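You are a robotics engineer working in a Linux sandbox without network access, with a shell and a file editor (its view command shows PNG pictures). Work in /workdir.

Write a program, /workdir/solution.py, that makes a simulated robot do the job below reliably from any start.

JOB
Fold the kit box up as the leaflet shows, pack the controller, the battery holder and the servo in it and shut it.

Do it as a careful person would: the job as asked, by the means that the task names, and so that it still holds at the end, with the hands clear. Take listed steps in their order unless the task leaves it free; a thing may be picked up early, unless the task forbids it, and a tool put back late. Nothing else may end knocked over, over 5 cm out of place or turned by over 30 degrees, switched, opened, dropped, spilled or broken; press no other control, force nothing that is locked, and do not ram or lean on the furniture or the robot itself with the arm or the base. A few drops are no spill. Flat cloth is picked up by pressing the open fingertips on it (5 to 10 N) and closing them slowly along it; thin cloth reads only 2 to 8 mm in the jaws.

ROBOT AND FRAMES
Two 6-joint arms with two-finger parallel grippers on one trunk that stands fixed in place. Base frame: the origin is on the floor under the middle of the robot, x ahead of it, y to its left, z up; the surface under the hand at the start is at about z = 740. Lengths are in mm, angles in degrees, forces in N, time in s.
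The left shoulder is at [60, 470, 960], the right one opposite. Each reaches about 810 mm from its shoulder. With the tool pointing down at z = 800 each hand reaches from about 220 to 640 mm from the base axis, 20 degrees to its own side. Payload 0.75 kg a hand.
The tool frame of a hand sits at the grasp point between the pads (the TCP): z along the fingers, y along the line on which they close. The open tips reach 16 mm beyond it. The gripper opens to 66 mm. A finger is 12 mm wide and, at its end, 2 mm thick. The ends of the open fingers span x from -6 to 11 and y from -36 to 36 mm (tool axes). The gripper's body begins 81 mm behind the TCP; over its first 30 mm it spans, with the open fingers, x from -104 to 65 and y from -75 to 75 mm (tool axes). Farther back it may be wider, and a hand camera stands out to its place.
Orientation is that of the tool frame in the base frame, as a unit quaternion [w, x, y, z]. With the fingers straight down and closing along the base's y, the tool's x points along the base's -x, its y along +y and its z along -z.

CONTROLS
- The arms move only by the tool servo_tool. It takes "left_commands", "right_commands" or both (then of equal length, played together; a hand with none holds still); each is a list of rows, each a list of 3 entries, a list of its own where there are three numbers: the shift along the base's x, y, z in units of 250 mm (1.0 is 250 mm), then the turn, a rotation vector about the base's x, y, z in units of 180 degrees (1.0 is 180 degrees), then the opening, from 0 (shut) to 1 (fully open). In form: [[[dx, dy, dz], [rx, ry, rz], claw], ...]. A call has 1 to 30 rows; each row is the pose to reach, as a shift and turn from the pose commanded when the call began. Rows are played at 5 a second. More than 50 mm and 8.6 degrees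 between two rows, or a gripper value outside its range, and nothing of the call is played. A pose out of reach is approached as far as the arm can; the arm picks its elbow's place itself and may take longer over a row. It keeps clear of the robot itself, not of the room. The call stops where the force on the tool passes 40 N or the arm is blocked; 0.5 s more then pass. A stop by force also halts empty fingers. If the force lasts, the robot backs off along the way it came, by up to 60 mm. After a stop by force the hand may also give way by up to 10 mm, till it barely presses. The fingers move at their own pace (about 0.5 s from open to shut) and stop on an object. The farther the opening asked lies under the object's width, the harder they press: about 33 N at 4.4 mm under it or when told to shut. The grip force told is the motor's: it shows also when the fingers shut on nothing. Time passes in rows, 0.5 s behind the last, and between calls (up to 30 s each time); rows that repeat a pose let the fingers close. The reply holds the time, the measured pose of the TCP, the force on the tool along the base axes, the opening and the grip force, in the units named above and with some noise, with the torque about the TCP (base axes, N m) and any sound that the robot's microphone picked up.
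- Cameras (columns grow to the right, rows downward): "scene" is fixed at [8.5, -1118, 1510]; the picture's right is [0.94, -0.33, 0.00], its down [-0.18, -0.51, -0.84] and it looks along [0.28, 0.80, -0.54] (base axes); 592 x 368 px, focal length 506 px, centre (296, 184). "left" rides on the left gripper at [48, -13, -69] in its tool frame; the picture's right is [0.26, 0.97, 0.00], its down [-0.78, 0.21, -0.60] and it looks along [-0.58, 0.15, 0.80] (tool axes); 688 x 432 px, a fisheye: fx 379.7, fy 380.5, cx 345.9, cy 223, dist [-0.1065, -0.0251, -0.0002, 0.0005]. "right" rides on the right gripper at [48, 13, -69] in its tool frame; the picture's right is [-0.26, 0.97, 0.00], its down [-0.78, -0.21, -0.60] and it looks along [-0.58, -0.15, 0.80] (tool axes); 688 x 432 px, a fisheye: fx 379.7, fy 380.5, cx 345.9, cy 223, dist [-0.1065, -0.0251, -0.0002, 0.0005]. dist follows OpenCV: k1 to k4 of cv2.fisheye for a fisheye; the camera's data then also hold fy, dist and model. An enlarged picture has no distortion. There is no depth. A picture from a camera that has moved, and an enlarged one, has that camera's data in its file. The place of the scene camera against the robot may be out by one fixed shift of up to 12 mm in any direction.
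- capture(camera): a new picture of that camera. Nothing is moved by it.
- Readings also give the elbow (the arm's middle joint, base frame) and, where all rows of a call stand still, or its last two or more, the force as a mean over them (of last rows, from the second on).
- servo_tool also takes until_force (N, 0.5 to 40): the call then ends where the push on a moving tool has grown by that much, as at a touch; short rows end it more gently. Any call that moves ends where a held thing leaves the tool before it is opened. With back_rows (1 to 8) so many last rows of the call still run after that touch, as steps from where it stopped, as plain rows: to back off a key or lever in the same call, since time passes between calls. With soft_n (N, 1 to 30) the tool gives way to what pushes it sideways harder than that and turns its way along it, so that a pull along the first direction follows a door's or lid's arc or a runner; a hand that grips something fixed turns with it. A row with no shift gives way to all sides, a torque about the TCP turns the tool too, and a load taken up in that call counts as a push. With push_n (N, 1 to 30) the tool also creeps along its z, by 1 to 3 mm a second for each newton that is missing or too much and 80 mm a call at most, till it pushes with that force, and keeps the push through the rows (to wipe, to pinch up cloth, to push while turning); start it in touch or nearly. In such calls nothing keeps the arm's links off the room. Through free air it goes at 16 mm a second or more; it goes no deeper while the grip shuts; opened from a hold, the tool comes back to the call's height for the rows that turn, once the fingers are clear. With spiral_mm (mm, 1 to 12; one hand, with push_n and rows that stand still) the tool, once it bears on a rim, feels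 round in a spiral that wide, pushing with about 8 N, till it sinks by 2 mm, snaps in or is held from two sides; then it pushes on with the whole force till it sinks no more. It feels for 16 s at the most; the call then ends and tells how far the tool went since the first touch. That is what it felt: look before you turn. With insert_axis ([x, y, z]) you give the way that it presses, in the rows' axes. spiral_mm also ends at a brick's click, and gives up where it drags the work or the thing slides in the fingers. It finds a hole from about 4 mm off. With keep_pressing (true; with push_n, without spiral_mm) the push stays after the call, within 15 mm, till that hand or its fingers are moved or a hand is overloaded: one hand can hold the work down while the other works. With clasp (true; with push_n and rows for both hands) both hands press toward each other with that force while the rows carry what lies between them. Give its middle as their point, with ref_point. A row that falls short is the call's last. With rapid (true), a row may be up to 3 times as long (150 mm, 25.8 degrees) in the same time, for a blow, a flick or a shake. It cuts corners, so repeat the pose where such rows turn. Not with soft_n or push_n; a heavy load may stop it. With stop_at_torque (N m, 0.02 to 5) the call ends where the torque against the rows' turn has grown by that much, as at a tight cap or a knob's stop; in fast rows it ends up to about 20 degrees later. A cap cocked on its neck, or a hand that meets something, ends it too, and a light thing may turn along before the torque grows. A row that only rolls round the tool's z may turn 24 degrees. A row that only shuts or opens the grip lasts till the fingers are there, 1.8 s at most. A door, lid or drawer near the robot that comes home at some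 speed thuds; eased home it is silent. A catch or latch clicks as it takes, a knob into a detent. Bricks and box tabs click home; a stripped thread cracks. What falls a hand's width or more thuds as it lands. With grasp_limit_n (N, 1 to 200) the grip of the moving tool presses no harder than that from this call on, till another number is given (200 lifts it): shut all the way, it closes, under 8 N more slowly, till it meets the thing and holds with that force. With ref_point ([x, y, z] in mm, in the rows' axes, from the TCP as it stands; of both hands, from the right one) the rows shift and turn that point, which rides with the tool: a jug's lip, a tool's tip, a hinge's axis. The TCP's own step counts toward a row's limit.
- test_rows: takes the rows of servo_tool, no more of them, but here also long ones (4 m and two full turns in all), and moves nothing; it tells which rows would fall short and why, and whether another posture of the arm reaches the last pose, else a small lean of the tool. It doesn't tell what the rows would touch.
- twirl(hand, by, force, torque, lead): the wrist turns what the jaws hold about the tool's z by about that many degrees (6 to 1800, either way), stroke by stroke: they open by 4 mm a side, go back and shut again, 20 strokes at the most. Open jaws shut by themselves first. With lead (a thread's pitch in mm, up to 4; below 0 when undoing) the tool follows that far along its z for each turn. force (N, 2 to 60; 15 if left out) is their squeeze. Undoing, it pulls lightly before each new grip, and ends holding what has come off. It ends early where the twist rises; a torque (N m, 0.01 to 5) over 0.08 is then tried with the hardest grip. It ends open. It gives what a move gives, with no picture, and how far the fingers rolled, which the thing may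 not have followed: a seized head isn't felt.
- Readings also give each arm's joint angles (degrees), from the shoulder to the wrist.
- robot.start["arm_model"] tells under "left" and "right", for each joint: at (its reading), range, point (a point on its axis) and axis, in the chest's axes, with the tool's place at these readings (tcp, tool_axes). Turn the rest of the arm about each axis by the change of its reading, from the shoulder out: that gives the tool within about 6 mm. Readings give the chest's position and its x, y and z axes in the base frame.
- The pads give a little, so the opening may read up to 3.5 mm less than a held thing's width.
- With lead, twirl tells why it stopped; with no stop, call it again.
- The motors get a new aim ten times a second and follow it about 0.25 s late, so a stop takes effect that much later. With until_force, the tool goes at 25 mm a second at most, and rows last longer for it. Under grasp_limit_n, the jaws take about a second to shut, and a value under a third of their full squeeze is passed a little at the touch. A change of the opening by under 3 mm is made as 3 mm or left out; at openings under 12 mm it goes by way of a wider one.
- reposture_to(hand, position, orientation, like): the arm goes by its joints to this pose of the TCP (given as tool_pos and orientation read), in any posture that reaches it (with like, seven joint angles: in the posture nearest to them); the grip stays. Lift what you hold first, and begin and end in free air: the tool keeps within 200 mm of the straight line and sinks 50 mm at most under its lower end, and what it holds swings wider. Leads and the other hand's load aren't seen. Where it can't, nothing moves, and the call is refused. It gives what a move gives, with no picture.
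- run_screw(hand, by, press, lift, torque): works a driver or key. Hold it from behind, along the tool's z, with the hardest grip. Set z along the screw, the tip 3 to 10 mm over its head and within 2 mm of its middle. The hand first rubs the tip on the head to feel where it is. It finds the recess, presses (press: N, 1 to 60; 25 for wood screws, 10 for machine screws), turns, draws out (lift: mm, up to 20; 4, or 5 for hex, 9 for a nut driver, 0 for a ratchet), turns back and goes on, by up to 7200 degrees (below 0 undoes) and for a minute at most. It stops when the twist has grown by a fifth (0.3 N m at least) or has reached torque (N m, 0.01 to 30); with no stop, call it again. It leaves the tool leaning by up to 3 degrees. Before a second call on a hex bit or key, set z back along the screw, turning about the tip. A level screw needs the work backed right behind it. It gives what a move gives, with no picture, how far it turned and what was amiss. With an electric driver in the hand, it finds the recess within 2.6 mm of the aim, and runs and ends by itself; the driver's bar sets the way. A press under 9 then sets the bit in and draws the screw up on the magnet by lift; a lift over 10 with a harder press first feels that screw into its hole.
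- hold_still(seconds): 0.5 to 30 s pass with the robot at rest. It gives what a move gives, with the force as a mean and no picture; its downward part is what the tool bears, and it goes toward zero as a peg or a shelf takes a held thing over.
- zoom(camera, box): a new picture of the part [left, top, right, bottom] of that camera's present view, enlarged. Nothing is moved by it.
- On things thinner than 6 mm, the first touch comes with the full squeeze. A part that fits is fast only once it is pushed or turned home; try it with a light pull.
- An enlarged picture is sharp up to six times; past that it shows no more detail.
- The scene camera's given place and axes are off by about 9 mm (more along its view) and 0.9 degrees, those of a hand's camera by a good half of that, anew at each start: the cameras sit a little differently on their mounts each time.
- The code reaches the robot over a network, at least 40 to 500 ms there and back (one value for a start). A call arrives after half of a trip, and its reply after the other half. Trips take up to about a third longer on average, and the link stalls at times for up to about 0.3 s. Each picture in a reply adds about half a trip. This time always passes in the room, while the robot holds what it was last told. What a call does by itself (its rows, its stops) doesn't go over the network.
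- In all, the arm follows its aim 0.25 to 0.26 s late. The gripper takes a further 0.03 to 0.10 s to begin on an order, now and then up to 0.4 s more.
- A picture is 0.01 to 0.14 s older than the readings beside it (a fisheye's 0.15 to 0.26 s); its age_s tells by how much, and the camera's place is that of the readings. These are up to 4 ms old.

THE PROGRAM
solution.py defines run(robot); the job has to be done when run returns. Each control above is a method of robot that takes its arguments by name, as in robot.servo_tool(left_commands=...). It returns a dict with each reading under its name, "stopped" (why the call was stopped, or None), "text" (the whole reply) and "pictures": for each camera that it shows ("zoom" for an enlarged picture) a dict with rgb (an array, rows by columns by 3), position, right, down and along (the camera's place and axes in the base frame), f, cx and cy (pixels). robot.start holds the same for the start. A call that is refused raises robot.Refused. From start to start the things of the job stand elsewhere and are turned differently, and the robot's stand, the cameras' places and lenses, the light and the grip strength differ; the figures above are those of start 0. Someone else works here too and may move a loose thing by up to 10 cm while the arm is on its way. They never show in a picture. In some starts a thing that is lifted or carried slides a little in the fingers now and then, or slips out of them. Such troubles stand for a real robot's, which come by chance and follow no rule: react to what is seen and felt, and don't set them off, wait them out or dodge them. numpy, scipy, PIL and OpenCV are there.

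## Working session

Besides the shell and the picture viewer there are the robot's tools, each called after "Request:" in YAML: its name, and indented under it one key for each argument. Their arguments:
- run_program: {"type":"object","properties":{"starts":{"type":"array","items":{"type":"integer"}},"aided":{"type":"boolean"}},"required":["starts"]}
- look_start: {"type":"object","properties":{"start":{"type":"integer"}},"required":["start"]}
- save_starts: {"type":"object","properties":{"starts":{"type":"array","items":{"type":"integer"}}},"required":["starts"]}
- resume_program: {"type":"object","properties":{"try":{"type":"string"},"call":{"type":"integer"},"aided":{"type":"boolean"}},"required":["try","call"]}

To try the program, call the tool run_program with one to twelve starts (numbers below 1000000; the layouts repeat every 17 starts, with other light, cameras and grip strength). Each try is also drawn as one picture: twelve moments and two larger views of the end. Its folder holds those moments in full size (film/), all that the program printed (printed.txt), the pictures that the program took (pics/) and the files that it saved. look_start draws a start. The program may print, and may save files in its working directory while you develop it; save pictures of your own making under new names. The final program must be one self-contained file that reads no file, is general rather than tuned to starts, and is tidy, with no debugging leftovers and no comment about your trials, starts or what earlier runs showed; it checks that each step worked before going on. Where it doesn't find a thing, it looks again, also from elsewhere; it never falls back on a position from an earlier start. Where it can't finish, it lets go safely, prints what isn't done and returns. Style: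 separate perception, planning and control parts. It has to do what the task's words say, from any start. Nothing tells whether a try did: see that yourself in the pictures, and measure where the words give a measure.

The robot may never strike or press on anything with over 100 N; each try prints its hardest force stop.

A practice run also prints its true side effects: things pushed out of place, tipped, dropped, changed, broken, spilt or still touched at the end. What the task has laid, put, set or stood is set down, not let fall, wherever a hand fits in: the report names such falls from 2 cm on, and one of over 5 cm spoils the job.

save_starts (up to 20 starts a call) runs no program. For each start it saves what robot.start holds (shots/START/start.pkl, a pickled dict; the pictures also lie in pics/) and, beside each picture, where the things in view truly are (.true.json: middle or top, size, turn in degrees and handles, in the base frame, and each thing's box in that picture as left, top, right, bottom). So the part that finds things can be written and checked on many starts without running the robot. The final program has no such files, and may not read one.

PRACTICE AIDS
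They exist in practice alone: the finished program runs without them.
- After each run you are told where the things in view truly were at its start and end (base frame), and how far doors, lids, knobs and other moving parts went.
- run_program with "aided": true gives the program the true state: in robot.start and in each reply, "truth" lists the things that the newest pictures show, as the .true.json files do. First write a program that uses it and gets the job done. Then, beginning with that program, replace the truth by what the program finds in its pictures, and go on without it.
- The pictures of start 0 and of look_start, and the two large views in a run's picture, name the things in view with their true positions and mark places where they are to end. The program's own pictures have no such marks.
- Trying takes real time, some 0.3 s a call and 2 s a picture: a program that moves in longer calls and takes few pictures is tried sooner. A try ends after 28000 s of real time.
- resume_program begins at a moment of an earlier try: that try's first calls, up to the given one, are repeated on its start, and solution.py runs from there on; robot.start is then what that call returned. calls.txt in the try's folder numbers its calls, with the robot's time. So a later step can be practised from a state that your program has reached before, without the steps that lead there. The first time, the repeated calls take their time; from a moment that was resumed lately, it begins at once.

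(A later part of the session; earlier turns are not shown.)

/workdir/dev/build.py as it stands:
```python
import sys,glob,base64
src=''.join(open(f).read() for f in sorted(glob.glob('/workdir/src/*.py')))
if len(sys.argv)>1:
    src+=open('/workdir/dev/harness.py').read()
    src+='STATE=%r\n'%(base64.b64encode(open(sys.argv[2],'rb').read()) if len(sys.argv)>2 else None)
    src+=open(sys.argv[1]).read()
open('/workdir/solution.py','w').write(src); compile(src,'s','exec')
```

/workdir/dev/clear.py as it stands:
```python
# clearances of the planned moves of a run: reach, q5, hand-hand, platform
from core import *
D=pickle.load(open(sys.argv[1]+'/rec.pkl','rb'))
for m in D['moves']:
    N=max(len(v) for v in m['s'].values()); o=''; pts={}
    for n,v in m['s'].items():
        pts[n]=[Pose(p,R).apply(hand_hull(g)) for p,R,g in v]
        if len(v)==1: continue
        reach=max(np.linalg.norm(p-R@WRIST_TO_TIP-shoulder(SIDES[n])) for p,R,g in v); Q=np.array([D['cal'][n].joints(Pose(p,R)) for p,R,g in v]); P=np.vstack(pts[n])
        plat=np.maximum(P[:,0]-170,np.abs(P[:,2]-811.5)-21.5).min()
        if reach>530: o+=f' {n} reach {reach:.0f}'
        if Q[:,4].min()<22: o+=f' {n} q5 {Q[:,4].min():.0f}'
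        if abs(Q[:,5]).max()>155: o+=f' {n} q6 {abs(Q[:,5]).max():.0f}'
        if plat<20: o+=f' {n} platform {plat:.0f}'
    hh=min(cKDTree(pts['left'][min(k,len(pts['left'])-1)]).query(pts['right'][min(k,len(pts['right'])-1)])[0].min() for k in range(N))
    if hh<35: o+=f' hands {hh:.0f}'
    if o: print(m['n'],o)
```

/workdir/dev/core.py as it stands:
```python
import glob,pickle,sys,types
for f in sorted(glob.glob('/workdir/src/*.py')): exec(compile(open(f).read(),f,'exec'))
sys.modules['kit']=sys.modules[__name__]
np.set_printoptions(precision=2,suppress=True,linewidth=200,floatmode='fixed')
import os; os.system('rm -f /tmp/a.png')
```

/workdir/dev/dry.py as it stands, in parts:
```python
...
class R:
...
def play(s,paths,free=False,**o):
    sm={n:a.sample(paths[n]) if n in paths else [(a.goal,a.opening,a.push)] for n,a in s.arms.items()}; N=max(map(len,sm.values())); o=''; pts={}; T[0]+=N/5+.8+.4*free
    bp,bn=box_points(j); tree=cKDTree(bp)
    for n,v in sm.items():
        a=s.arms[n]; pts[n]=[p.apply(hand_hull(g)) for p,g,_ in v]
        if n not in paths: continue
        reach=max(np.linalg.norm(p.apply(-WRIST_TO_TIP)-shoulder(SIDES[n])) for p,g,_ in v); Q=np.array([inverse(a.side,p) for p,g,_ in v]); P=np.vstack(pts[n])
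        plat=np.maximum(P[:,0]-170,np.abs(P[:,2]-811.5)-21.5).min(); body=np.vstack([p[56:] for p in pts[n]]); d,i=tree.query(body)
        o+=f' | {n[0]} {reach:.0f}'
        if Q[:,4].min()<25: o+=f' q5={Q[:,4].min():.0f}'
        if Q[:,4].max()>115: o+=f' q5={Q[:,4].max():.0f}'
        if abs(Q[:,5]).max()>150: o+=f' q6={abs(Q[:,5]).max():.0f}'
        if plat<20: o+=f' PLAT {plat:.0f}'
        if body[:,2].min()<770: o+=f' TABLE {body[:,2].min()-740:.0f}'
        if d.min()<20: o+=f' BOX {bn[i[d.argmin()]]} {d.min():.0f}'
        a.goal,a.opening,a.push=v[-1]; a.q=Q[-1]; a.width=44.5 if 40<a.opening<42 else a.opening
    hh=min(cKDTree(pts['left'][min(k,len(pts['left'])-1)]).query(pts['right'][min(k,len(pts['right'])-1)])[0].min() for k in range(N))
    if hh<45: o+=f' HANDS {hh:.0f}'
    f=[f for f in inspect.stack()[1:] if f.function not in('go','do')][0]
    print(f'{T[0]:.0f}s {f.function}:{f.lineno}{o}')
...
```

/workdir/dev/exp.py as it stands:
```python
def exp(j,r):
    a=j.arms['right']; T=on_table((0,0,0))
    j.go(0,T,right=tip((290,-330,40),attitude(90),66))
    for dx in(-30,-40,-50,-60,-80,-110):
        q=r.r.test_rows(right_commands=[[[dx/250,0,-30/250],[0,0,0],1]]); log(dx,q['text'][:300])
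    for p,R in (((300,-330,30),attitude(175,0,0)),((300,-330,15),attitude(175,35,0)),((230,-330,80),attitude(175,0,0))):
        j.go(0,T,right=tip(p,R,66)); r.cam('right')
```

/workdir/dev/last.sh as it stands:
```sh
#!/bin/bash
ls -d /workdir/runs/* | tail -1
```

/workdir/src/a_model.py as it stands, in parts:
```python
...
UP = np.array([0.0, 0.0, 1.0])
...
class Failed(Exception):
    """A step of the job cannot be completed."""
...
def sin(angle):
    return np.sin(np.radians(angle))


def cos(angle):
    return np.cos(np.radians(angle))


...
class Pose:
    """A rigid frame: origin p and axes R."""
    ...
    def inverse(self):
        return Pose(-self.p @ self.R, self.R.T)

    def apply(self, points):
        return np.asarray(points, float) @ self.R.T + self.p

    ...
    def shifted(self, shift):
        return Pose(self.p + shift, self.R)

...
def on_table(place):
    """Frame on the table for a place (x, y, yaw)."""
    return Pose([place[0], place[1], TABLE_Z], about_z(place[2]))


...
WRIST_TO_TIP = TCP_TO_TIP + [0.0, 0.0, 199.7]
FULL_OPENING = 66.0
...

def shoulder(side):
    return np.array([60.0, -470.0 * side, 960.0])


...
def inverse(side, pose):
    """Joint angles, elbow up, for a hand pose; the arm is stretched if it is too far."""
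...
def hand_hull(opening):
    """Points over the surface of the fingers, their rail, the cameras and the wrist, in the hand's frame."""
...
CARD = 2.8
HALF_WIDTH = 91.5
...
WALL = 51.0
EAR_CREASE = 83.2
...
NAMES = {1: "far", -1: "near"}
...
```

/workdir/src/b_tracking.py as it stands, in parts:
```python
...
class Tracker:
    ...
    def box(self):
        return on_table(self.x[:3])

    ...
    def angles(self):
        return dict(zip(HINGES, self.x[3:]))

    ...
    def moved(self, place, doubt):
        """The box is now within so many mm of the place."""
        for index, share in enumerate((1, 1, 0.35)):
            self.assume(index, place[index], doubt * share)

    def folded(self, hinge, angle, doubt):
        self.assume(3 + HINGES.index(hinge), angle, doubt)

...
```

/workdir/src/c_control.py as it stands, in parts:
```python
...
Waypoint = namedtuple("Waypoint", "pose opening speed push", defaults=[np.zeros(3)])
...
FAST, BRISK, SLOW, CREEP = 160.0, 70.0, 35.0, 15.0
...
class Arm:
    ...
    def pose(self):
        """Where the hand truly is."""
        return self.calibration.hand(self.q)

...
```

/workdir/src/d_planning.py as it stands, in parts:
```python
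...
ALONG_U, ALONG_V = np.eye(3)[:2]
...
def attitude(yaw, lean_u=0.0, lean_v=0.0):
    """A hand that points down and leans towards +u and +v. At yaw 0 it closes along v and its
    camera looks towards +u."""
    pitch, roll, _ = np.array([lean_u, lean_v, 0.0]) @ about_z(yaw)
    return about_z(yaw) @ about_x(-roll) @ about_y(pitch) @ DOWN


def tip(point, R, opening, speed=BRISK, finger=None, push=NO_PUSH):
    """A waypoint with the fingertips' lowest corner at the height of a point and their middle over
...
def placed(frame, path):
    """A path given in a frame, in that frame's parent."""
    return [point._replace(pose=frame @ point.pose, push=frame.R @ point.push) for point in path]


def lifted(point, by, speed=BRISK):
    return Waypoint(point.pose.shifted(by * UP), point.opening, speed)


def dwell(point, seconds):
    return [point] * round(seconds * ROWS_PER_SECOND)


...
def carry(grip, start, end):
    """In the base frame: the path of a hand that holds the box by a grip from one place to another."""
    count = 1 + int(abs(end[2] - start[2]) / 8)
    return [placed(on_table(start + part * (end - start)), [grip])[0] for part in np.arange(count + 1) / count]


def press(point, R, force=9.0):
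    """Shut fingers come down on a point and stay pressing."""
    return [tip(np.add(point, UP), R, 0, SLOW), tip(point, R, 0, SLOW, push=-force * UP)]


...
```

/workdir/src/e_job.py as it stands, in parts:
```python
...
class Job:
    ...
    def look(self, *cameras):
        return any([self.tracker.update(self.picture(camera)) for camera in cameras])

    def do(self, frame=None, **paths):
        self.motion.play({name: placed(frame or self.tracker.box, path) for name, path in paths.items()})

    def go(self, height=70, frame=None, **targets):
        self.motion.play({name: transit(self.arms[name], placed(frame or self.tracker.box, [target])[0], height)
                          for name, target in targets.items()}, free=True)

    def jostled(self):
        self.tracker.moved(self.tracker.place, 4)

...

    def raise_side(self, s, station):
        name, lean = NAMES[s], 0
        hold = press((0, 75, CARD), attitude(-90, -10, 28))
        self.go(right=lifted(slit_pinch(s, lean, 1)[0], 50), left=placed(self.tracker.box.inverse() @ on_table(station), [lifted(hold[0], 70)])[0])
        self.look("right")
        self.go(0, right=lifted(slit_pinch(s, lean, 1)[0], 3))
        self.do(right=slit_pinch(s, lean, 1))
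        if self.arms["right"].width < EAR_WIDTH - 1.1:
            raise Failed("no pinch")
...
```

```bash
cd /workdir
sed -i 's/P\[:,0\]-170,np.abs(P\[:,2\]-811.5)-21.5/P[:,0]-172,np.abs(P[:,2]-800)-32/' dev/dry.py dev/clear.py
python3 - <<'E'
s=open('/workdir/src/a_model.py').read()
s=s.replace('''

def shoulder(side):''','''
PLATFORM_EDGE, PLATFORM_TOP = 172.0, 832.0


def shoulder(side):''').replace('degree\n\nPLATFORM','degree\nPLATFORM')
open('/workdir/src/a_model.py','w').write(s)
s=open('/workdir/src/d_planning.py').read()
i=s.index('def press(')
s=s[:i]+'''def strain(arm, path, other):
    """How ill a path in the base frame suits an arm: by its reach, its wrist's ranges, and nearness to
    the platform and to the other hand, which stands at a waypoint."""
    others = cKDTree(other.pose.apply(hand_hull(other.opening)))
    excess = []
    for point in path[::-max(1, len(path) // 4)] + path[:1]:
        q, hull = inverse(arm.side, point.pose), point.pose.apply(hand_hull(point.opening))
        reach = np.linalg.norm(point.pose.apply(-WRIST_TO_TIP) - shoulder(arm.side))
        platform = np.maximum(hull[:, 0] - PLATFORM_EDGE, hull[:, 2] - PLATFORM_TOP).min()
        excess.append([(reach - 490) / 22, (30 - q[4]) / 6, (q[4] - 108) / 4, (abs(q[5]) - 152) / 5,
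                       (26 - platform) / 7, (45 - others.query(hull)[0].min()) / 10])
    return (np.maximum(0, np.max(excess, axis=0)) ** 2).sum() + abs(q[5] - arm.q[5]) / 200


def leaning(yaws, leans_u=(0,), leans_v=(0,)):
    """Choices (yaw, lean_u, lean_v) with a cost that grows away from the first of each lean."""
    return [((yaw, u, v), ((u - leans_u[0]) / 20) ** 2 + ((v - leans_v[0]) / 20) ** 2)
            for yaw in yaws for u in leans_u for v in leans_v]


def press(point, R, force=9.0):
    """Shut fingers come down on a point and stay pressing."""
    down = tip(point, R, 0, SLOW, push=-force * UP)
    return [lifted(down, 10, FAST), lifted(down, 1, SLOW), down]


SLIT_V, SLIT_U, EAR_WIDTH = -99.0, 94.7, 44.5


def slit_pinch(s, yaw, roll, lean):
    """One fingertip slides over the back wall into the slit beside the back ear while the other
    closes in on the ear's outer edge."""
    down = tip((s * 89, SLIT_V, 0), attitude(yaw, s * roll, lean), 62, SLOW, -s * ALONG_U, -7 * UP)
    return [lifted(down, 10), lifted(down, 2, SLOW), down] + [
        down._replace(opening=opening) for opening in (62, 58.5, 55, 51.5, 48, 48, 44.5, 44.5, 41, 41, 41)]


def pinched_side(s, yaw, lean, angle, push=0.0, opening=41):
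    """The hand that pinches the back ear, with the side at an angle."""
    return tip((s * SLIT_U, SLIT_V, angle / 22), attitude(yaw, -s * angle, lean), EAR_WIDTH, BRISK,
               -s * ALONG_U, -push * UP)._replace(opening=opening)


def start_side(s, yaw, lean):
    """Tips the pinched side up so that it keeps an angle, and lets go."""
    loose = pinched_side(s, yaw, lean, 45, opening=49)
    return [pinched_side(s, yaw, lean, angle, push=3) for angle in (22, 45)] + [
        loose, loose._replace(pose=loose.pose.shifted([-8 * s, 0, 12]))]


def swing(crease, outward, radius, angles, R, force=2.0, opening=FULL_OPENING):
    """The outer finger's inner face pushes a panel round its crease through the angles."""
    return [tip(crease + radius * (cos(a) * outward + sin(a) * UP), R, opening, BRISK, outward,
                force * (cos(a) * UP - sin(a) * outward)) for a in angles]


def fold_over(crease, outward, length, top, R):
    """From above a panel that has been started: down past its edge, under it and round to an angle."""
    beside = [tip(crease + (length + 6) * outward + height * UP, R, FULL_OPENING, finger=outward) for height in (35, 3)]
    return beside + swing(crease, outward, length - 8, np.linspace(12, top, 10), R)


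def swing_ear(s, end, top, R):
    """Shut fingers push the ear at one end (1 front, -1 back) of an upright side inwards."""
    def at(angle):
        along = np.array([-s * sin(angle), end * cos(angle), 0])
        ahead = np.array([-s * cos(angle), -end * sin(angle), 0])
        contact = [s * HALF_WIDTH, end * EAR_CREASE, 47] + 46 * along - 11 * ahead
        return Waypoint(Pose(contact + 18 * R[:, 2], R), 0, BRISK)

    path = [at(angle) for angle in np.linspace(-28, top, 11)]
    return [lifted(path[0], 35)] + path + dwell(path[-1], 1) + [lifted(path[-1], 40, FAST)]
'''
open('/workdir/src/d_planning.py','w').write(s)
s=open('/workdir/src/e_job.py').read()
i=s.index('    def raise_side')
s=s[:i]+'''    def choose(self, hand, plan, choices, other=None):
        """The choice whose path, plan(*choice), suits the hand best."""
        idle = self.arms[OTHER[hand]]
        other = other or Waypoint(idle.goal, idle.opening, FAST)
        return min(choices, key=lambda choice: choice[1] + strain(
            self.arms[hand], placed(self.tracker.box, plan(*choice[0])), other))[0]

    def best_path(self, hand, plan, choices):
        """The path plan(attitude) that suits the hand best."""
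        return plan(attitude(*self.choose(hand, lambda *lean: plan(attitude(*lean)), choices)))

    def raise_side(self, s, station):
        name = NAMES[s]
        hold = press((0, 78, CARD), attitude(75, -8, 28 if station[1] < -80 else 20))
        waiting = placed(on_table(station), [lifted(hold[0], 60)._replace(opening=FULL_OPENING)])[0]
        yaw, roll, lean = self.choose("right", lambda yaw, roll, lean: slit_pinch(s, yaw, roll, lean)[2:3] + placed(self.tracker.box.inverse() @ on_table(station), start_side(s, yaw, lean)),
                                      leaning((90, -90), (1.3,), (0, -10, -20)), waiting)
        pinch = slit_pinch(s, yaw, roll, lean)
        self.go(right=lifted(pinch[0], 30), left=placed(self.tracker.box.inverse(), [waiting])[0])
        self.look("right")
        self.do(right=pinch)
        if self.arms["right"].width < EAR_WIDTH - 0.6:
            raise Failed("no pinch")
        self.motion.play({"right": carry(lifted(pinched_side(s, yaw, lean, 10), 4), self.tracker.place, station)})
        self.tracker.moved(station, 6)
        self.tracker.folded(name + " side", 10, 6)
        self.look("left")
        self.do(left=hold)
        self.do(on_table(station), right=start_side(s, yaw, lean))
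        self.tracker.folded(name + " side", 20, 6)
        self.tracker.folded(name + " back ear", 0, 3)
        self.jostled()
        crease, outward = np.array([s * HALF_WIDTH, -40, 2]), s * ALONG_U
        path = self.best_path("right", lambda R: fold_over(crease, outward, WALL, 148, R),
                              leaning((90, -90), (15 * s, 10 * s, 5 * s), (0, -10, -20, -30)))
        self.go(0, right=path[0])
        self.look("right")
        self.do(right=path)
        self.robot.hold_still(seconds=8)
        self.tracker.folded(name + " side", 140, 8)
        for end in ("front", "back"):
            self.tracker.folded(f"{name} {end} ear", -10, 12)
        self.jostled()
        self.look("right")
        back = swing(crease, outward, 43, np.linspace(130, 72, 4), path[0].pose.R, 0)
        self.do(right=back + [lifted(back[-1], 25)])
        self.tracker.folded(name + " side", 84, 8)
        for end in ("front", "back"):
            self.tracker.folded(f"{name} {end} ear", -5, 8)
        self.look("right")

    def far_side(self):
        self.raise_side(1, np.array([385.0, -130, 0]))

    def near_side(self):
        self.raise_side(-1, np.array([395.0, -40, -4]))

    def fold_ear(self, hand, s, end):
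        path = self.best_path(hand, lambda R: swing_ear(s, end, 150, R),
                              leaning((-90, -45, 0, 45, 90), (0, -10), end * np.array([0, 10, 20, 30])))
        self.go(**{hand: path[0]})
        self.do(**{hand: path[:-1] + [path[-1], path[-1]._replace(opening=FULL_OPENING)]})
        self.tracker.folded(f"{NAMES[s]} {'front' if end > 0 else 'back'} ear", 75, 10)
        self.tracker.folded(f"{NAMES[s]} side", 85, 4)
        self.jostled()
        self.look(hand)

    def back_ears(self):
        for s in (-1, 1):
            self.fold_ear("right", s, -1)

    def front_ears(self):
        hold = press((0, -45, CARD), attitude(-75, -5, -15))
        self.go(right=hold[0], left=tip((-60, 140, 70), attitude(75), 0))
        self.do(right=hold)
        for s in (-1, 1):
            self.fold_ear("left", s, 1)

    STEPS = ["survey", "far_side", "near_side", "back_ears", "front_ears"]
'''
open('/workdir/src/e_job.py','w').write(s)
E
sed -i 's/^SIDES = .*/&\nOTHER = {"left": "right", "right": "left"}/' src/a_model.py
cd dev; sed -i 's/^j=Job/_c=Job.choose\ndef ch(*a,**k): c=_c(*a,**k); print("      chose",np.array(c).round().astype(int)); return c\ncore.Job.choose=ch\nj=Job/' dry.py;  python3 dry.py "at((388,-5,-18)); j.far_side(); j.near_side(); j.back_ears(); j.front_ears()"
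```

```text
      chose [-90   1   0]
4s raise_side:63 | l 517 | r 562 HANDS 34
7s raise_side:65 | r 531 HANDS 32
11s raise_side:68 | r 522 q6=157 HANDS 19
12s raise_side:72 | l 516
15s raise_side:73 | r 456 q5=21 q6=174
      chose [ 90   5 -20]
19s raise_side:80 | r 520 HANDS 21
23s raise_side:82 | r 513
25s raise_side:90 | r 477
      chose [-90   1   0]
29s raise_side:63 | l 517 | r 466
33s raise_side:65 | r 312 PLAT 16
36s raise_side:68 | r 417
38s raise_side:72 | l 477
41s raise_side:73 | r 500
      chose [-90  -5 -10]
43s raise_side:80 | r 487 q6=155
47s raise_side:82 | r 457 q6=156 PLAT 19 HANDS 38
49s raise_side:90 | r 452 HANDS 42
      chose [-90   0 -10]
51s fold_ear:105 | r 407
56s fold_ear:106 | r 445
      chose [-90 -10 -10]
59s fold_ear:105 | r 496
64s fold_ear:106 | r 496 HANDS 43
66s front_ears:118 | l 479 | r 496 HANDS 45
68s front_ears:119 | r 452
      chose [-90   0  20]
71s fold_ear:105 | l 461
77s fold_ear:106 | l 487 HANDS 40
      chose [-90 -10  30]
79s fold_ear:105 | l 537
84s fold_ear:106 | l 537 HANDS 43
```

```bash
cd /workdir && python3 - <<'E'
s=open('/workdir/src/e_job.py').read()
i=s.index('        waiting = placed'); j=s.index('        self.look("right")\n        self.do(right=pinch)')
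s=s[:i]+'''        aside = tip((0, 170, 90), hold[0].pose.R, FULL_OPENING)
        here, there, right = self.tracker.box, on_table(station), self.arms["right"]

        def cost(choice):
            (yaw, roll, lean), own = choice
            return (own + strain(right, placed(here, slit_pinch(s, yaw, roll, lean)[2:3]), placed(here, [aside])[0])
                    + strain(right, placed(there, start_side(s, yaw, lean)), placed(there, hold)[-1]))

        yaw, roll, lean = min(leaning((90, -90), (1.3,), (0, -10, -20)), key=cost)[0]
        pinch = slit_pinch(s, yaw, roll, lean)
        self.go(right=lifted(pinch[0], 30), left=aside)
'''+s[j:]
s=s.replace('''        self.look("left")
        self.do(left=hold)''','''        self.go(left=lifted(hold[0], 60)._replace(opening=FULL_OPENING))
        self.look("left")
        self.do(left=hold)''')
open('/workdir/src/e_job.py','w').write(s)
E
cd dev; python3 dry.py "at((388,-5,-18)); j.far_side(); j.near_side()"; echo 'def exp(j,r): steps(j,*Job.STEPS[1:])' > exp.py; cd ..; python3 dev/build.py dev/exp.py runs/023_start14/state_survey.pkl
```

```text
3s raise_side:69 | l 457 | r 562
7s raise_side:71 | r 531
10s raise_side:74 | r 522 q6=157
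13s raise_side:77 | l 517
15s raise_side:79 | l 516
18s raise_side:80 | r 456 q5=21 q6=174
      chose [ 90   5 -20]
22s raise_side:87 | r 520 HANDS 21
25s raise_side:89 | r 513
27s raise_side:97 | r 477
32s raise_side:69 | l 517 | r 466
35s raise_side:71 | r 312 PLAT 16
38s raise_side:74 | r 417
40s raise_side:77 | l 480
41s raise_side:79 | l 477
44s raise_side:80 | r 500
      chose [-90  -5 -10]
47s raise_side:87 | r 487 q6=155
50s raise_side:89 | r 457 q6=156 PLAT 19 HANDS 38
52s raise_side:97 | r 452 HANDS 42
```

Request:
resume_program:
  try: "023_start14"
  call: 9
  aided: true

```text
start 14: the program ran to its end; ended at 98 s after 32 calls; force stops 1, the hardest at 40 N; side effects: kit box is still touched; kit box right back ear is still touched; picture: runs/026_start14/film.png
truly, at the start (base frame, mm): kit box middle [388.0, -5.0, 741.0], turned 162.0 degrees; controller middle [630.0, 164.0, 750.0], turned 20.0 degrees; kit box inside top [388.0, -7.0, 743.0], turned 162.0 degrees; battery holder middle [434.0, 233.0, 750.0], turned -120.0 degrees; servo middle [321.0, 323.0, 750.0], turned 115.0 degrees; kit box back wall middle [354.0, -112.0, 741.0], turned to -0.0 degrees (shut 90.0, open 0.0); kit box right side middle [277.0, 31.0, 741.0], turned to 0.0 degrees (shut 90.0, open 0.0); kit box right back ear middle [243.0, -76.0, 741.0], turned to 0.0 degrees (shut 90.0, open 0.0); kit box front wall middle [422.0, 102.0, 741.0], turned to -0.0 degrees (shut 90.0, open 0.0); kit box left side middle [500.0, -41.0, 741.0], turned to 0.0 degrees (shut 90.0, open 0.0); kit box left back ear middle [466.0, -147.0, 741.0], turned to 0.0 degrees (shut 90.0, open 0.0); kit box right front ear middle [311.0, 138.0, 741.0], turned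 to -0.0 degrees (shut 90.0, open 0.0); kit box wall top middle [431.0, 130.0, 741.0], turned to -0.0 degrees (shut 90.0, open 0.0); kit box lid middle [321.0, -214.0, 741.0], turned to 0.0 degrees (shut 90.0, open 0.0); kit box inner wall middle [440.0, 157.0, 741.0], turned to -0.0 degrees (shut 90.0, open 0.0); kit box left front ear middle [534.0, 67.0, 741.0], turned to -0.0 degrees (shut 90.0, open 0.0)
truly, at the end (base frame, mm): kit box middle [424.0, -34.0, 741.0], turned -176.0 degrees; controller middle [630.0, 164.0, 750.0], turned 20.0 degrees; kit box inside top [424.0, -36.0, 743.0], turned -176.0 degrees; battery holder middle [434.0, 233.0, 750.0], turned -120.0 degrees; servo middle [321.0, 323.0, 750.0], turned 115.0 degrees; kit box right back ear middle [353.0, -151.0, 764.0], turned to 2.0 degrees (shut 90.0, open 0.0); kit box front wall middle [417.0, 78.0, 742.0], turned to 1.0 degrees (shut 90.0, open 0.0); kit box wall top middle [415.0, 107.0, 742.0], turned to 0.5 degrees (shut 90.0, open 0.0); kit box right side middle [345.0, -39.0, 764.0], turned to 117.7 degrees (shut 90.0, open 0.0); kit box right front ear middle [335.0, 73.0, 765.0], turned to -5.0 degrees (shut 90.0, open 0.0); kit box inner wall middle [413.0, 135.0, 743.0], turned to -0.0 degrees (shut 90.0, open 0.0); kit box back wall middle [431.0, -146.0, 741.0], turned to -0.0 degrees (shut 90.0, open 0.0); kit box left front ear middle [512.0, 84.0, 767.0], turned to -1.6 degrees (shut 90.0, open 0.0); kit box left side middle [518.0, -28.0, 767.0], turned to 83.4 degrees (shut 90.0, open 0.0); kit box right lid wing middle [332.0, -263.0, 742.0], turned to 0.3 degrees (shut 90.0, open 0.0); kit box lid middle [438.0, -253.0, 741.0], turned to 0.0 degrees (shut 90.0, open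 0.0)
truly, parts that move: kit box back wall turns from 90 (shut) to 0 (open) degrees: -0 at the start, -1.9 to 0.4 on the way, -0 at the end; kit box right side turns from 90 (shut) to 0 (open) degrees: 0 at the start, -0.1 to 142.6 on the way, 117.7 at the end; kit box right back ear turns from 90 (shut) to 0 (open) degrees: 0 at the start, -17.7 to 2 on the way, 2 at the end; kit box front wall turns from 90 (shut) to 0 (open) degrees: -0 at the start, -0 to 1.6 on the way, 1 at the end; kit box left side turns from 90 (shut) to 0 (open) degrees: 0 at the start, 0 to 141.8 on the way, 83.4 at the end; kit box left back ear turns from 90 (shut) to 0 (open) degrees: 0 at the start, -15 to 0.3 on the way, -1.5 at the end; kit box right front ear turns from 90 (shut) to 0 (open) degrees: -0 at the start, -17.7 to 1.2 on the way, -5 at the end; kit box wall top turns from 90 (shut) to 0 (open) degrees: -0 at the start, -0 to 0.5 on the way, 0.5 at the end
```

```bash
cd /workdir; d=$(sh dev/last.sh); cat $d/moves.txt
```

```text
  10 t12 r~ [ 117 -101   40] e [-3.4 -2.4  0.2] F [-6 -7  4] w62.0 0N
  10 t12 l~ [  0 169 102] e [-0.5 -1.4  0.6] F [-14   3   2] w66.0 0N
[11] look r ok 126 0.88 [384.6  -1.4 -17.2] T388,-5,-18 
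  12 t22 r  [ 117 -100    1] e [-3.2 -1.1  1.4] F [-10 -13  18] w44.5 18N
  13 t25 r  [ 179 -181    7] e [-0.1  1.9 -1.8] F [13 16 -7] w44.5 18N
  14 t28 l~ [ 1 76 76] e [ 0.6 -2.3  0.2] F [-12  18   3] w66.0 0N
[15] look l ok 130 0.84 [ 387.5 -127.2   -0.5] T388,-130,-1 fs=8/9
  16 t30 l  [-2 78  2] e [-2.4  0.3 -3.5] F [-7 10 16] w0.0 24N
  17 t33 r  [ 101 -100   29] e [ 0.3  0.9 -2.5] F [ 11   7 -10] w48.5 0N
  18 t37 r~ [117 -38  42] e [ 1.8  1.8 -0.1] F [17  9 -5] w66.0 0N
[19] look r ok 119 0.88 [ 385.4 -129.2   -0.8] T387,-131,-2 fs=17/16 fbe=1/0
  20 t41 r  [ 29 -42  33] e [ 6.6 -2.1  3.4] F [16  3 10] w66.0 0N
[22] look r ok 73 0.96 [ 384.3 -129.5   -1.4] T385,-132,-2 fs=144/142 ffe=-10?/-15 fbe=-12/-15
  23 t52 r  [ 72 -39  70] e [ 0.2  0.5 -2.3] F [-4 -1 -8] w66.0 0N
[24] look r ok 113 0.85 [ 384.4 -130.2   -1.7] T385,-132,-2 fs=84/84 ffe=-5?/-2 fbe=-1/-2
STATE far_side call 24 t 52.2
  25 t55 r~ [-118  -98   40] e [1.7 0.5 1.1] F [4 2 6] w62.0 0N
  25 t55 l~ [  0 173  97] e [ 0.4  2.6 -1.9] F [ 13 -14  -5] w66.0 0N
[26] look r ok 111 0.94 [ 383.3 -129.7   -1.9] T385,-132,-2 ffe=-5?/-2
  27 t65 r  [-118  -99    1] e [1.6 0.3 1.5] F [ 1 -4 18] w44.5 19N
  28 t67 r  [-110   -5   10] e [1.1 0.1 1.2] F [ -9 -13   3] w44.5 19N
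  29 t68 l~ [-1 79 74] e [-1.4  1.  -1.1] F [-13  11   3] w66.0 0N
[30] look l ok 119 0.88 [398.4 -40.1  -4.7] T401,-43,-5 ffe=-2/-2 ns=16/9
  31 t71 l  [-1 78  2] e [-1.2 -0.1 -2.6] F [-8  9 15] w0.0 25N
  32 t74 r  [-105 -100   30] e [-0.8  0.4 -1. ] F [-5 -3 -8] w48.5 0N
  33 t76 r~ [-115  -40   41] e [ 0.5 -0.  -0.2] F [ 8 15 -7] w65.5 0N
[34] look r ok 79 0.88 [397.9 -39.3  -4.4] T401,-43,-5 ns=17/16 nbe=0/-1
  35 t80 r  [-23 -37  34] e [-0.9  3.3  5.8] F [-15 -15  13] w66.0 1N
[37] look r ok 94 1.00 [401.2 -39.8  -3.6] T404,-43,-4 ns=143/143 nfe=-10?/-18 nbe=-16/-18
  38 t91 r  [-71 -38  71] e [ 1.3  2.  -1.1] F [ 0 -2 -9] w65.5 0N
[39] look r ok 91 0.95 [400.8 -39.4  -3.6] T404,-43,-4 ns=84/84 nfe=-5?/-5 nbe=-4/-5
STATE near_side call 39 t 91.3
  40 t94 r~ [-125 -116   60] e [-1.7 -0.3 -3.8] F [4 8 3] w0.0 25N
  !! 41 stopped in row 14 (right hand): the force on the tool passed its limit at 40 N (the readings are from after th []
  41 t98 r  [-56 -79  22] e [0. 0. 0.] F [ 8 14 -6] w0.0 25N
ULL_OPENING)]})
    ~~~~~~~^^^^^^^^^^^^^^^^^^^^^^^^^^^^^^^^^^^^^^^^^^^^^^^^^^^^^^^^^^^^^^^^^^^^^^^^^^^
  File "solution.py", line 1014, in do
    self.motion.play({name: placed(frame or self.tracker.box, path) for name, path in paths.items()})
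    ~~~~~~~~~~~~~~~~^^^^^^^^^^^^^^^^^^^^^^^^^^^^^^^^^^^^^^^^^^^^^^^^^^^^^^^^^^^^^^^^^^^^^^^^^^^^^^^^^
  File "solution.py", line 1173, in _p
    try: return _play(s,paths,free,**o)
                ~~~~~^^^^^^^^^^^^^^^^^^
  File "solution.py", line 842, in play
    done += self.carry_on(reply["stopped"], samples, count) if reply["stopped"] else size
            ~~~~~~~~~~~~~^^^^^^^^^^^^^^^^^^^^^^^^^^^^^^^^^^
  File "solution.py", line 857, in carry_on
    raise Stopped(reason)
kit.Stopped: stopped in row 14 (right hand): the force on the tool passed its limit at 40 N (the readings are from after the stop); the commanded pose is now the measured one
```

```bash
cd /workdir
python3 - <<'E'
s=open('/workdir/src/d_planning.py').read()
i=s.index('def swing_ear')
s=s[:i]+'''def swing_ear(s, end, top, yaw, lean_u, lean_v):
    """The fingers straddle the ear at one end (1 front, -1 back) of an upright side and turn with it.
    They push low down, where that does not tip the side."""
    def at(angle):
        along = np.array([-s * sin(angle), end * cos(angle), 0])
        ahead = np.array([-s * cos(angle), -end * sin(angle), 0])
        R = attitude(yaw + s * end * min(angle, top - 10), lean_u, lean_v)
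        opening = np.interp(angle, [95, 140], [30, 14])
        return tip([s * HALF_WIDTH, end * EAR_CREASE, 10] + 47 * along, R, opening, 1.5 * BRISK, -ahead)

    path = [at(angle) for angle in np.linspace(-20, top, 11)]
    return [lifted(path[0], 50)] + path
'''
s=s.replace('''        down._replace(opening=opening) for opening in (62, 58.5, 55, 51.5, 48, 48, 44.5, 44.5, 41, 41, 41)]''','''        down._replace(opening=opening, push=down.push * (1 + k / 50))
        for k, opening in enumerate((58.5, 55, 51.5, 51.5, 48, 48, 48, 44.5, 44.5, 44.5, 41, 41, 41))]''')
open('/workdir/src/d_planning.py','w').write(s)
s=open('/workdir/src/e_job.py').read()
i=s.index('        path = self.best_path(hand, lambda R: swing_ear'); j=s.index('        self.tracker.folded(f"{NAMES[s]} {\'front')
s=s[:i]+'''        plan = partial(swing_ear, s, end, 145)
        path = plan(*self.choose(hand, plan, leaning((-90, 90), (0, -8), end * np.array([0, 10, 20, 30]))))
        self.go(**{hand: path[0]})
        self.do(**{hand: path + dwell(path[-1], 1) + path[-2:-6:-1] + [lifted(path[-5], 60, FAST), lifted(path[-5], 62)._replace(opening=FULL_OPENING)]})
'''+s[j:]
s=s.replace('''    def back_ears(self):
''','''    def back_ears(self):
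        hold = press((0, 115, CARD), attitude(75, -8, 20))
        self.go(20, left=hold[0])
        self.do(left=hold)
''').replace('press((0, -45, CARD), attitude(-75, -5, -15))','press((0, -115, CARD), attitude(-75, 0, -10))')
open('/workdir/src/e_job.py','w').write(s)
E
sed -i 's/^from collections.*/&\nfrom functools import partial/' src/a_model.py
cd dev; python3 dry.py "at((385,-130,-2),fs=84); j.near_side(); j.back_ears(); j.front_ears()" | tail -16; echo 'def exp(j,r): steps(j,*Job.STEPS[3:])' > exp.py; cd ..; python3 dev/build.py dev/exp.py runs/026_start14/state_near_side.pkl
```

```text
26s back_ears:121 | l 477
28s back_ears:122 | l 452
      chose [-90   0 -10]
30s fold_ear:112 | r 408 q6=156
38s fold_ear:113 | r 445 q6=156
      chose [ 90  -8 -10]
41s fold_ear:112 | r 469
50s fold_ear:113 | r 509
52s front_ears:128 | l 467 | r 464
54s front_ears:129 | r 426
      chose [90  0 20]
56s fold_ear:112 | l 446
64s fold_ear:113 | l 480
      chose [-90  -8  30]
68s fold_ear:112 | l 505
76s fold_ear:113 | l 535
```

Request:
resume_program:
  try: "026_start14"
  call: 39
  aided: true

```text
start 14: the program ran to its end; ended at 151 s after 22 calls; force stops 0; side effects: kit box back is still touched; picture: runs/027_start14/film.png
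truly, at the start (base frame, mm): kit box middle [388.0, -5.0, 741.0], turned 162.0 degrees; controller middle [630.0, 164.0, 750.0], turned 20.0 degrees; kit box inside top [388.0, -7.0, 743.0], turned 162.0 degrees; battery holder middle [434.0, 233.0, 750.0], turned -120.0 degrees; servo middle [321.0, 323.0, 750.0], turned 115.0 degrees; kit box back wall middle [354.0, -112.0, 741.0], turned to -0.0 degrees (shut 90.0, open 0.0); kit box right side middle [277.0, 31.0, 741.0], turned to 0.0 degrees (shut 90.0, open 0.0); kit box right back ear middle [243.0, -76.0, 741.0], turned to 0.0 degrees (shut 90.0, open 0.0); kit box front wall middle [422.0, 102.0, 741.0], turned to -0.0 degrees (shut 90.0, open 0.0); kit box left side middle [500.0, -41.0, 741.0], turned to 0.0 degrees (shut 90.0, open 0.0); kit box left back ear middle [466.0, -147.0, 741.0], turned to 0.0 degrees (shut 90.0, open 0.0); kit box right front ear middle [311.0, 138.0, 741.0], turned to -0.0 degrees (shut 90.0, open 0.0); kit box wall top middle [431.0, 130.0, 741.0], turned to -0.0 degrees (shut 90.0, open 0.0); kit box lid middle [321.0, -214.0, 741.0], turned to 0.0 degrees (shut 90.0, open 0.0); kit box inner wall middle [440.0, 157.0, 741.0], turned to -0.0 degrees (shut 90.0, open 0.0); kit box left front ear middle [534.0, 67.0, 741.0], turned to -0.0 degrees (shut 90.0, open 0.0)
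truly, at the end (base frame, mm): kit box middle [405.0, -43.0, 741.0], turned 176.0 degrees; controller middle [630.0, 164.0, 750.0], turned 20.0 degrees; kit box inside top [405.0, -44.0, 743.0], turned 176.0 degrees; battery holder middle [434.0, 233.0, 750.0], turned -120.0 degrees; kit box back wall middle [398.0, -155.0, 741.0], turned to -0.0 degrees (shut 90.0, open 0.0); kit box left front ear middle [479.0, 40.0, 773.0], turned to 81.0 degrees (shut 90.0, open 0.0); kit box right back ear middle [330.0, -128.0, 771.0], turned to 76.3 degrees (shut 90.0, open 0.0); kit box left back ear middle [468.0, -136.0, 772.0], turned to 78.0 degrees (shut 90.0, open 0.0); kit box lid middle [391.0, -262.0, 742.0], turned to 0.4 degrees (shut 90.0, open 0.0); kit box front wall middle [412.0, 69.0, 742.0], turned to 0.0 degrees (shut 90.0, open 0.0); kit box wall top middle [414.0, 98.0, 742.0], turned to 0.5 degrees (shut 90.0, open 0.0); kit box left side middle [502.0, -49.0, 767.0], turned to 77.9 degrees (shut 90.0, open 0.0); kit box right front ear middle [343.0, 52.0, 772.0], turned to 75.0 degrees (shut 90.0, open 0.0); kit box inner wall middle [416.0, 126.0, 742.0], turned to -0.0 degrees (shut 90.0, open 0.0); kit box right lid wing middle [284.0, -258.0, 742.0], turned to 0.3 degrees (shut 90.0, open 0.0); kit box left lid wing middle [497.0, -272.0, 742.0], turned to 0.4 degrees (shut 90.0, open 0.0)
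truly, parts that move: kit box back wall turns from 90 (shut) to 0 (open) degrees: -0 at the start, -1.9 to 0.4 on the way, -0 at the end; kit box right side turns from 90 (shut) to 0 (open) degrees: 0 at the start, -0.1 to 142.6 on the way, 79.9 at the end; kit box right back ear turns from 90 (shut) to 0 (open) degrees: 0 at the start, -17.7 to 110.1 on the way, 76.3 at the end; kit box front wall turns from 90 (shut) to 0 (open) degrees: -0 at the start, -0.1 to 1.6 on the way, 0 at the end; kit box left side turns from 90 (shut) to 0 (open) degrees: 0 at the start, 0 to 141.8 on the way, 77.9 at the end; kit box left back ear turns from 90 (shut) to 0 (open) degrees: 0 at the start, -15 to 146.3 on the way, 78 at the end; kit box right front ear turns from 90 (shut) to 0 (open) degrees: -0 at the start, -17.7 to 109.7 on the way, 75 at the end; kit box wall top turns from 90 (shut) to 0 (open) degrees: -0 at the start, -0 to 0.5 on the way, 0.5 at the end
```

```bash
cd /workdir; d=$(sh dev/last.sh); cat $d/moves.txt; tail -2 runs/026*/calls.txt
```

```text
  40 t93 l~ [ -1 115  12] e [-0.8  0.4 -3.1] F [ 5 -6  2] w0.0 25N
  41 t95 l  [ -2 117   2] e [-2.4  2.  -2.2] F [-2  3 18] w0.0 26N
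  42 t97 r~ [ -92 -132   58] e [ 1.   0.6 -1.6] F [1 2 5] w30.5 0N
  44 t106 r  [-42 -77  73] e [ 0.2  0.2 -2.3] F [ -2  -2 -10] w66.0 0N
[45] look r ok 189 0.93 [400.6 -39.9  -3.5] T404,-43,-4 ns=83?/79 nfe=-5?/-5 nbe=73/76
  46 t110 r~ [  92 -132   58] e [-1.5  0.4  0.6] F [3 3 6] w30.0 0N
  !! 48 stopped in row 7 (right hand): the held thing left the tool; the commanded pose is now the measured one []
  49 t120 r  [ 42 -81  73] e [-0.7 -2.5 -5. ] F [ -3  -2 -10] w66.0 0N
[50] look r ok 117 0.97 [402.4 -41.5  -3.2] T405,-43,-4 fs=79/79 fbe=79/78 ns=83?/79 nfe=-5?/-5
STATE back_ears call 50 t 119.6
  51 t123 r~ [  -2 -116   10] e [-2.5 -1.2 -4.1] F [4 3 6] w0.0 25N
  51 t123 l~ [-63 142  66] e [-2.6  1.9 -3.8] F [-9 13  0] w0.0 25N
  52 t124 r  [  -3 -118    4] e [-3.3 -2.8  0.1] F [-13 -13  22] w0.0 25N
  53 t126 l~ [-95 132  59] e [-1.2 -0.3 -0.5] F [ 3 -3  5] w30.0 0N
  55 t136 l  [-42  77  78] e [ 0.5 -1.3 -0.2] F [-3  2 -8] w66.0 0N
[56] look l ok 133 0.75 [402.1 -39.5  -3.4] T405,-43,-4 ns=81/80 nfe=74/75
  57 t140 l~ [ 93 134  56] e [-0.7  1.3 -1.1] F [-9  5  4] w30.0 0N
  !! 59 stopped in row 5 (left hand): the held thing left the tool; the commanded pose is now the measured one []
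  60 t151 l  [40 80 76] e [-2.4  1.1 -4.7] F [ 0  1 -8] w66.0 0N
[61] look l ok 101 0.83 [403.2 -39.4  -3.3] T405,-43,-4 fs=79/78 ffe=75?/81
STATE front_ears call 61 t 151.0
40 94.3 s servo_tool
41 97.6 s servo_tool
```

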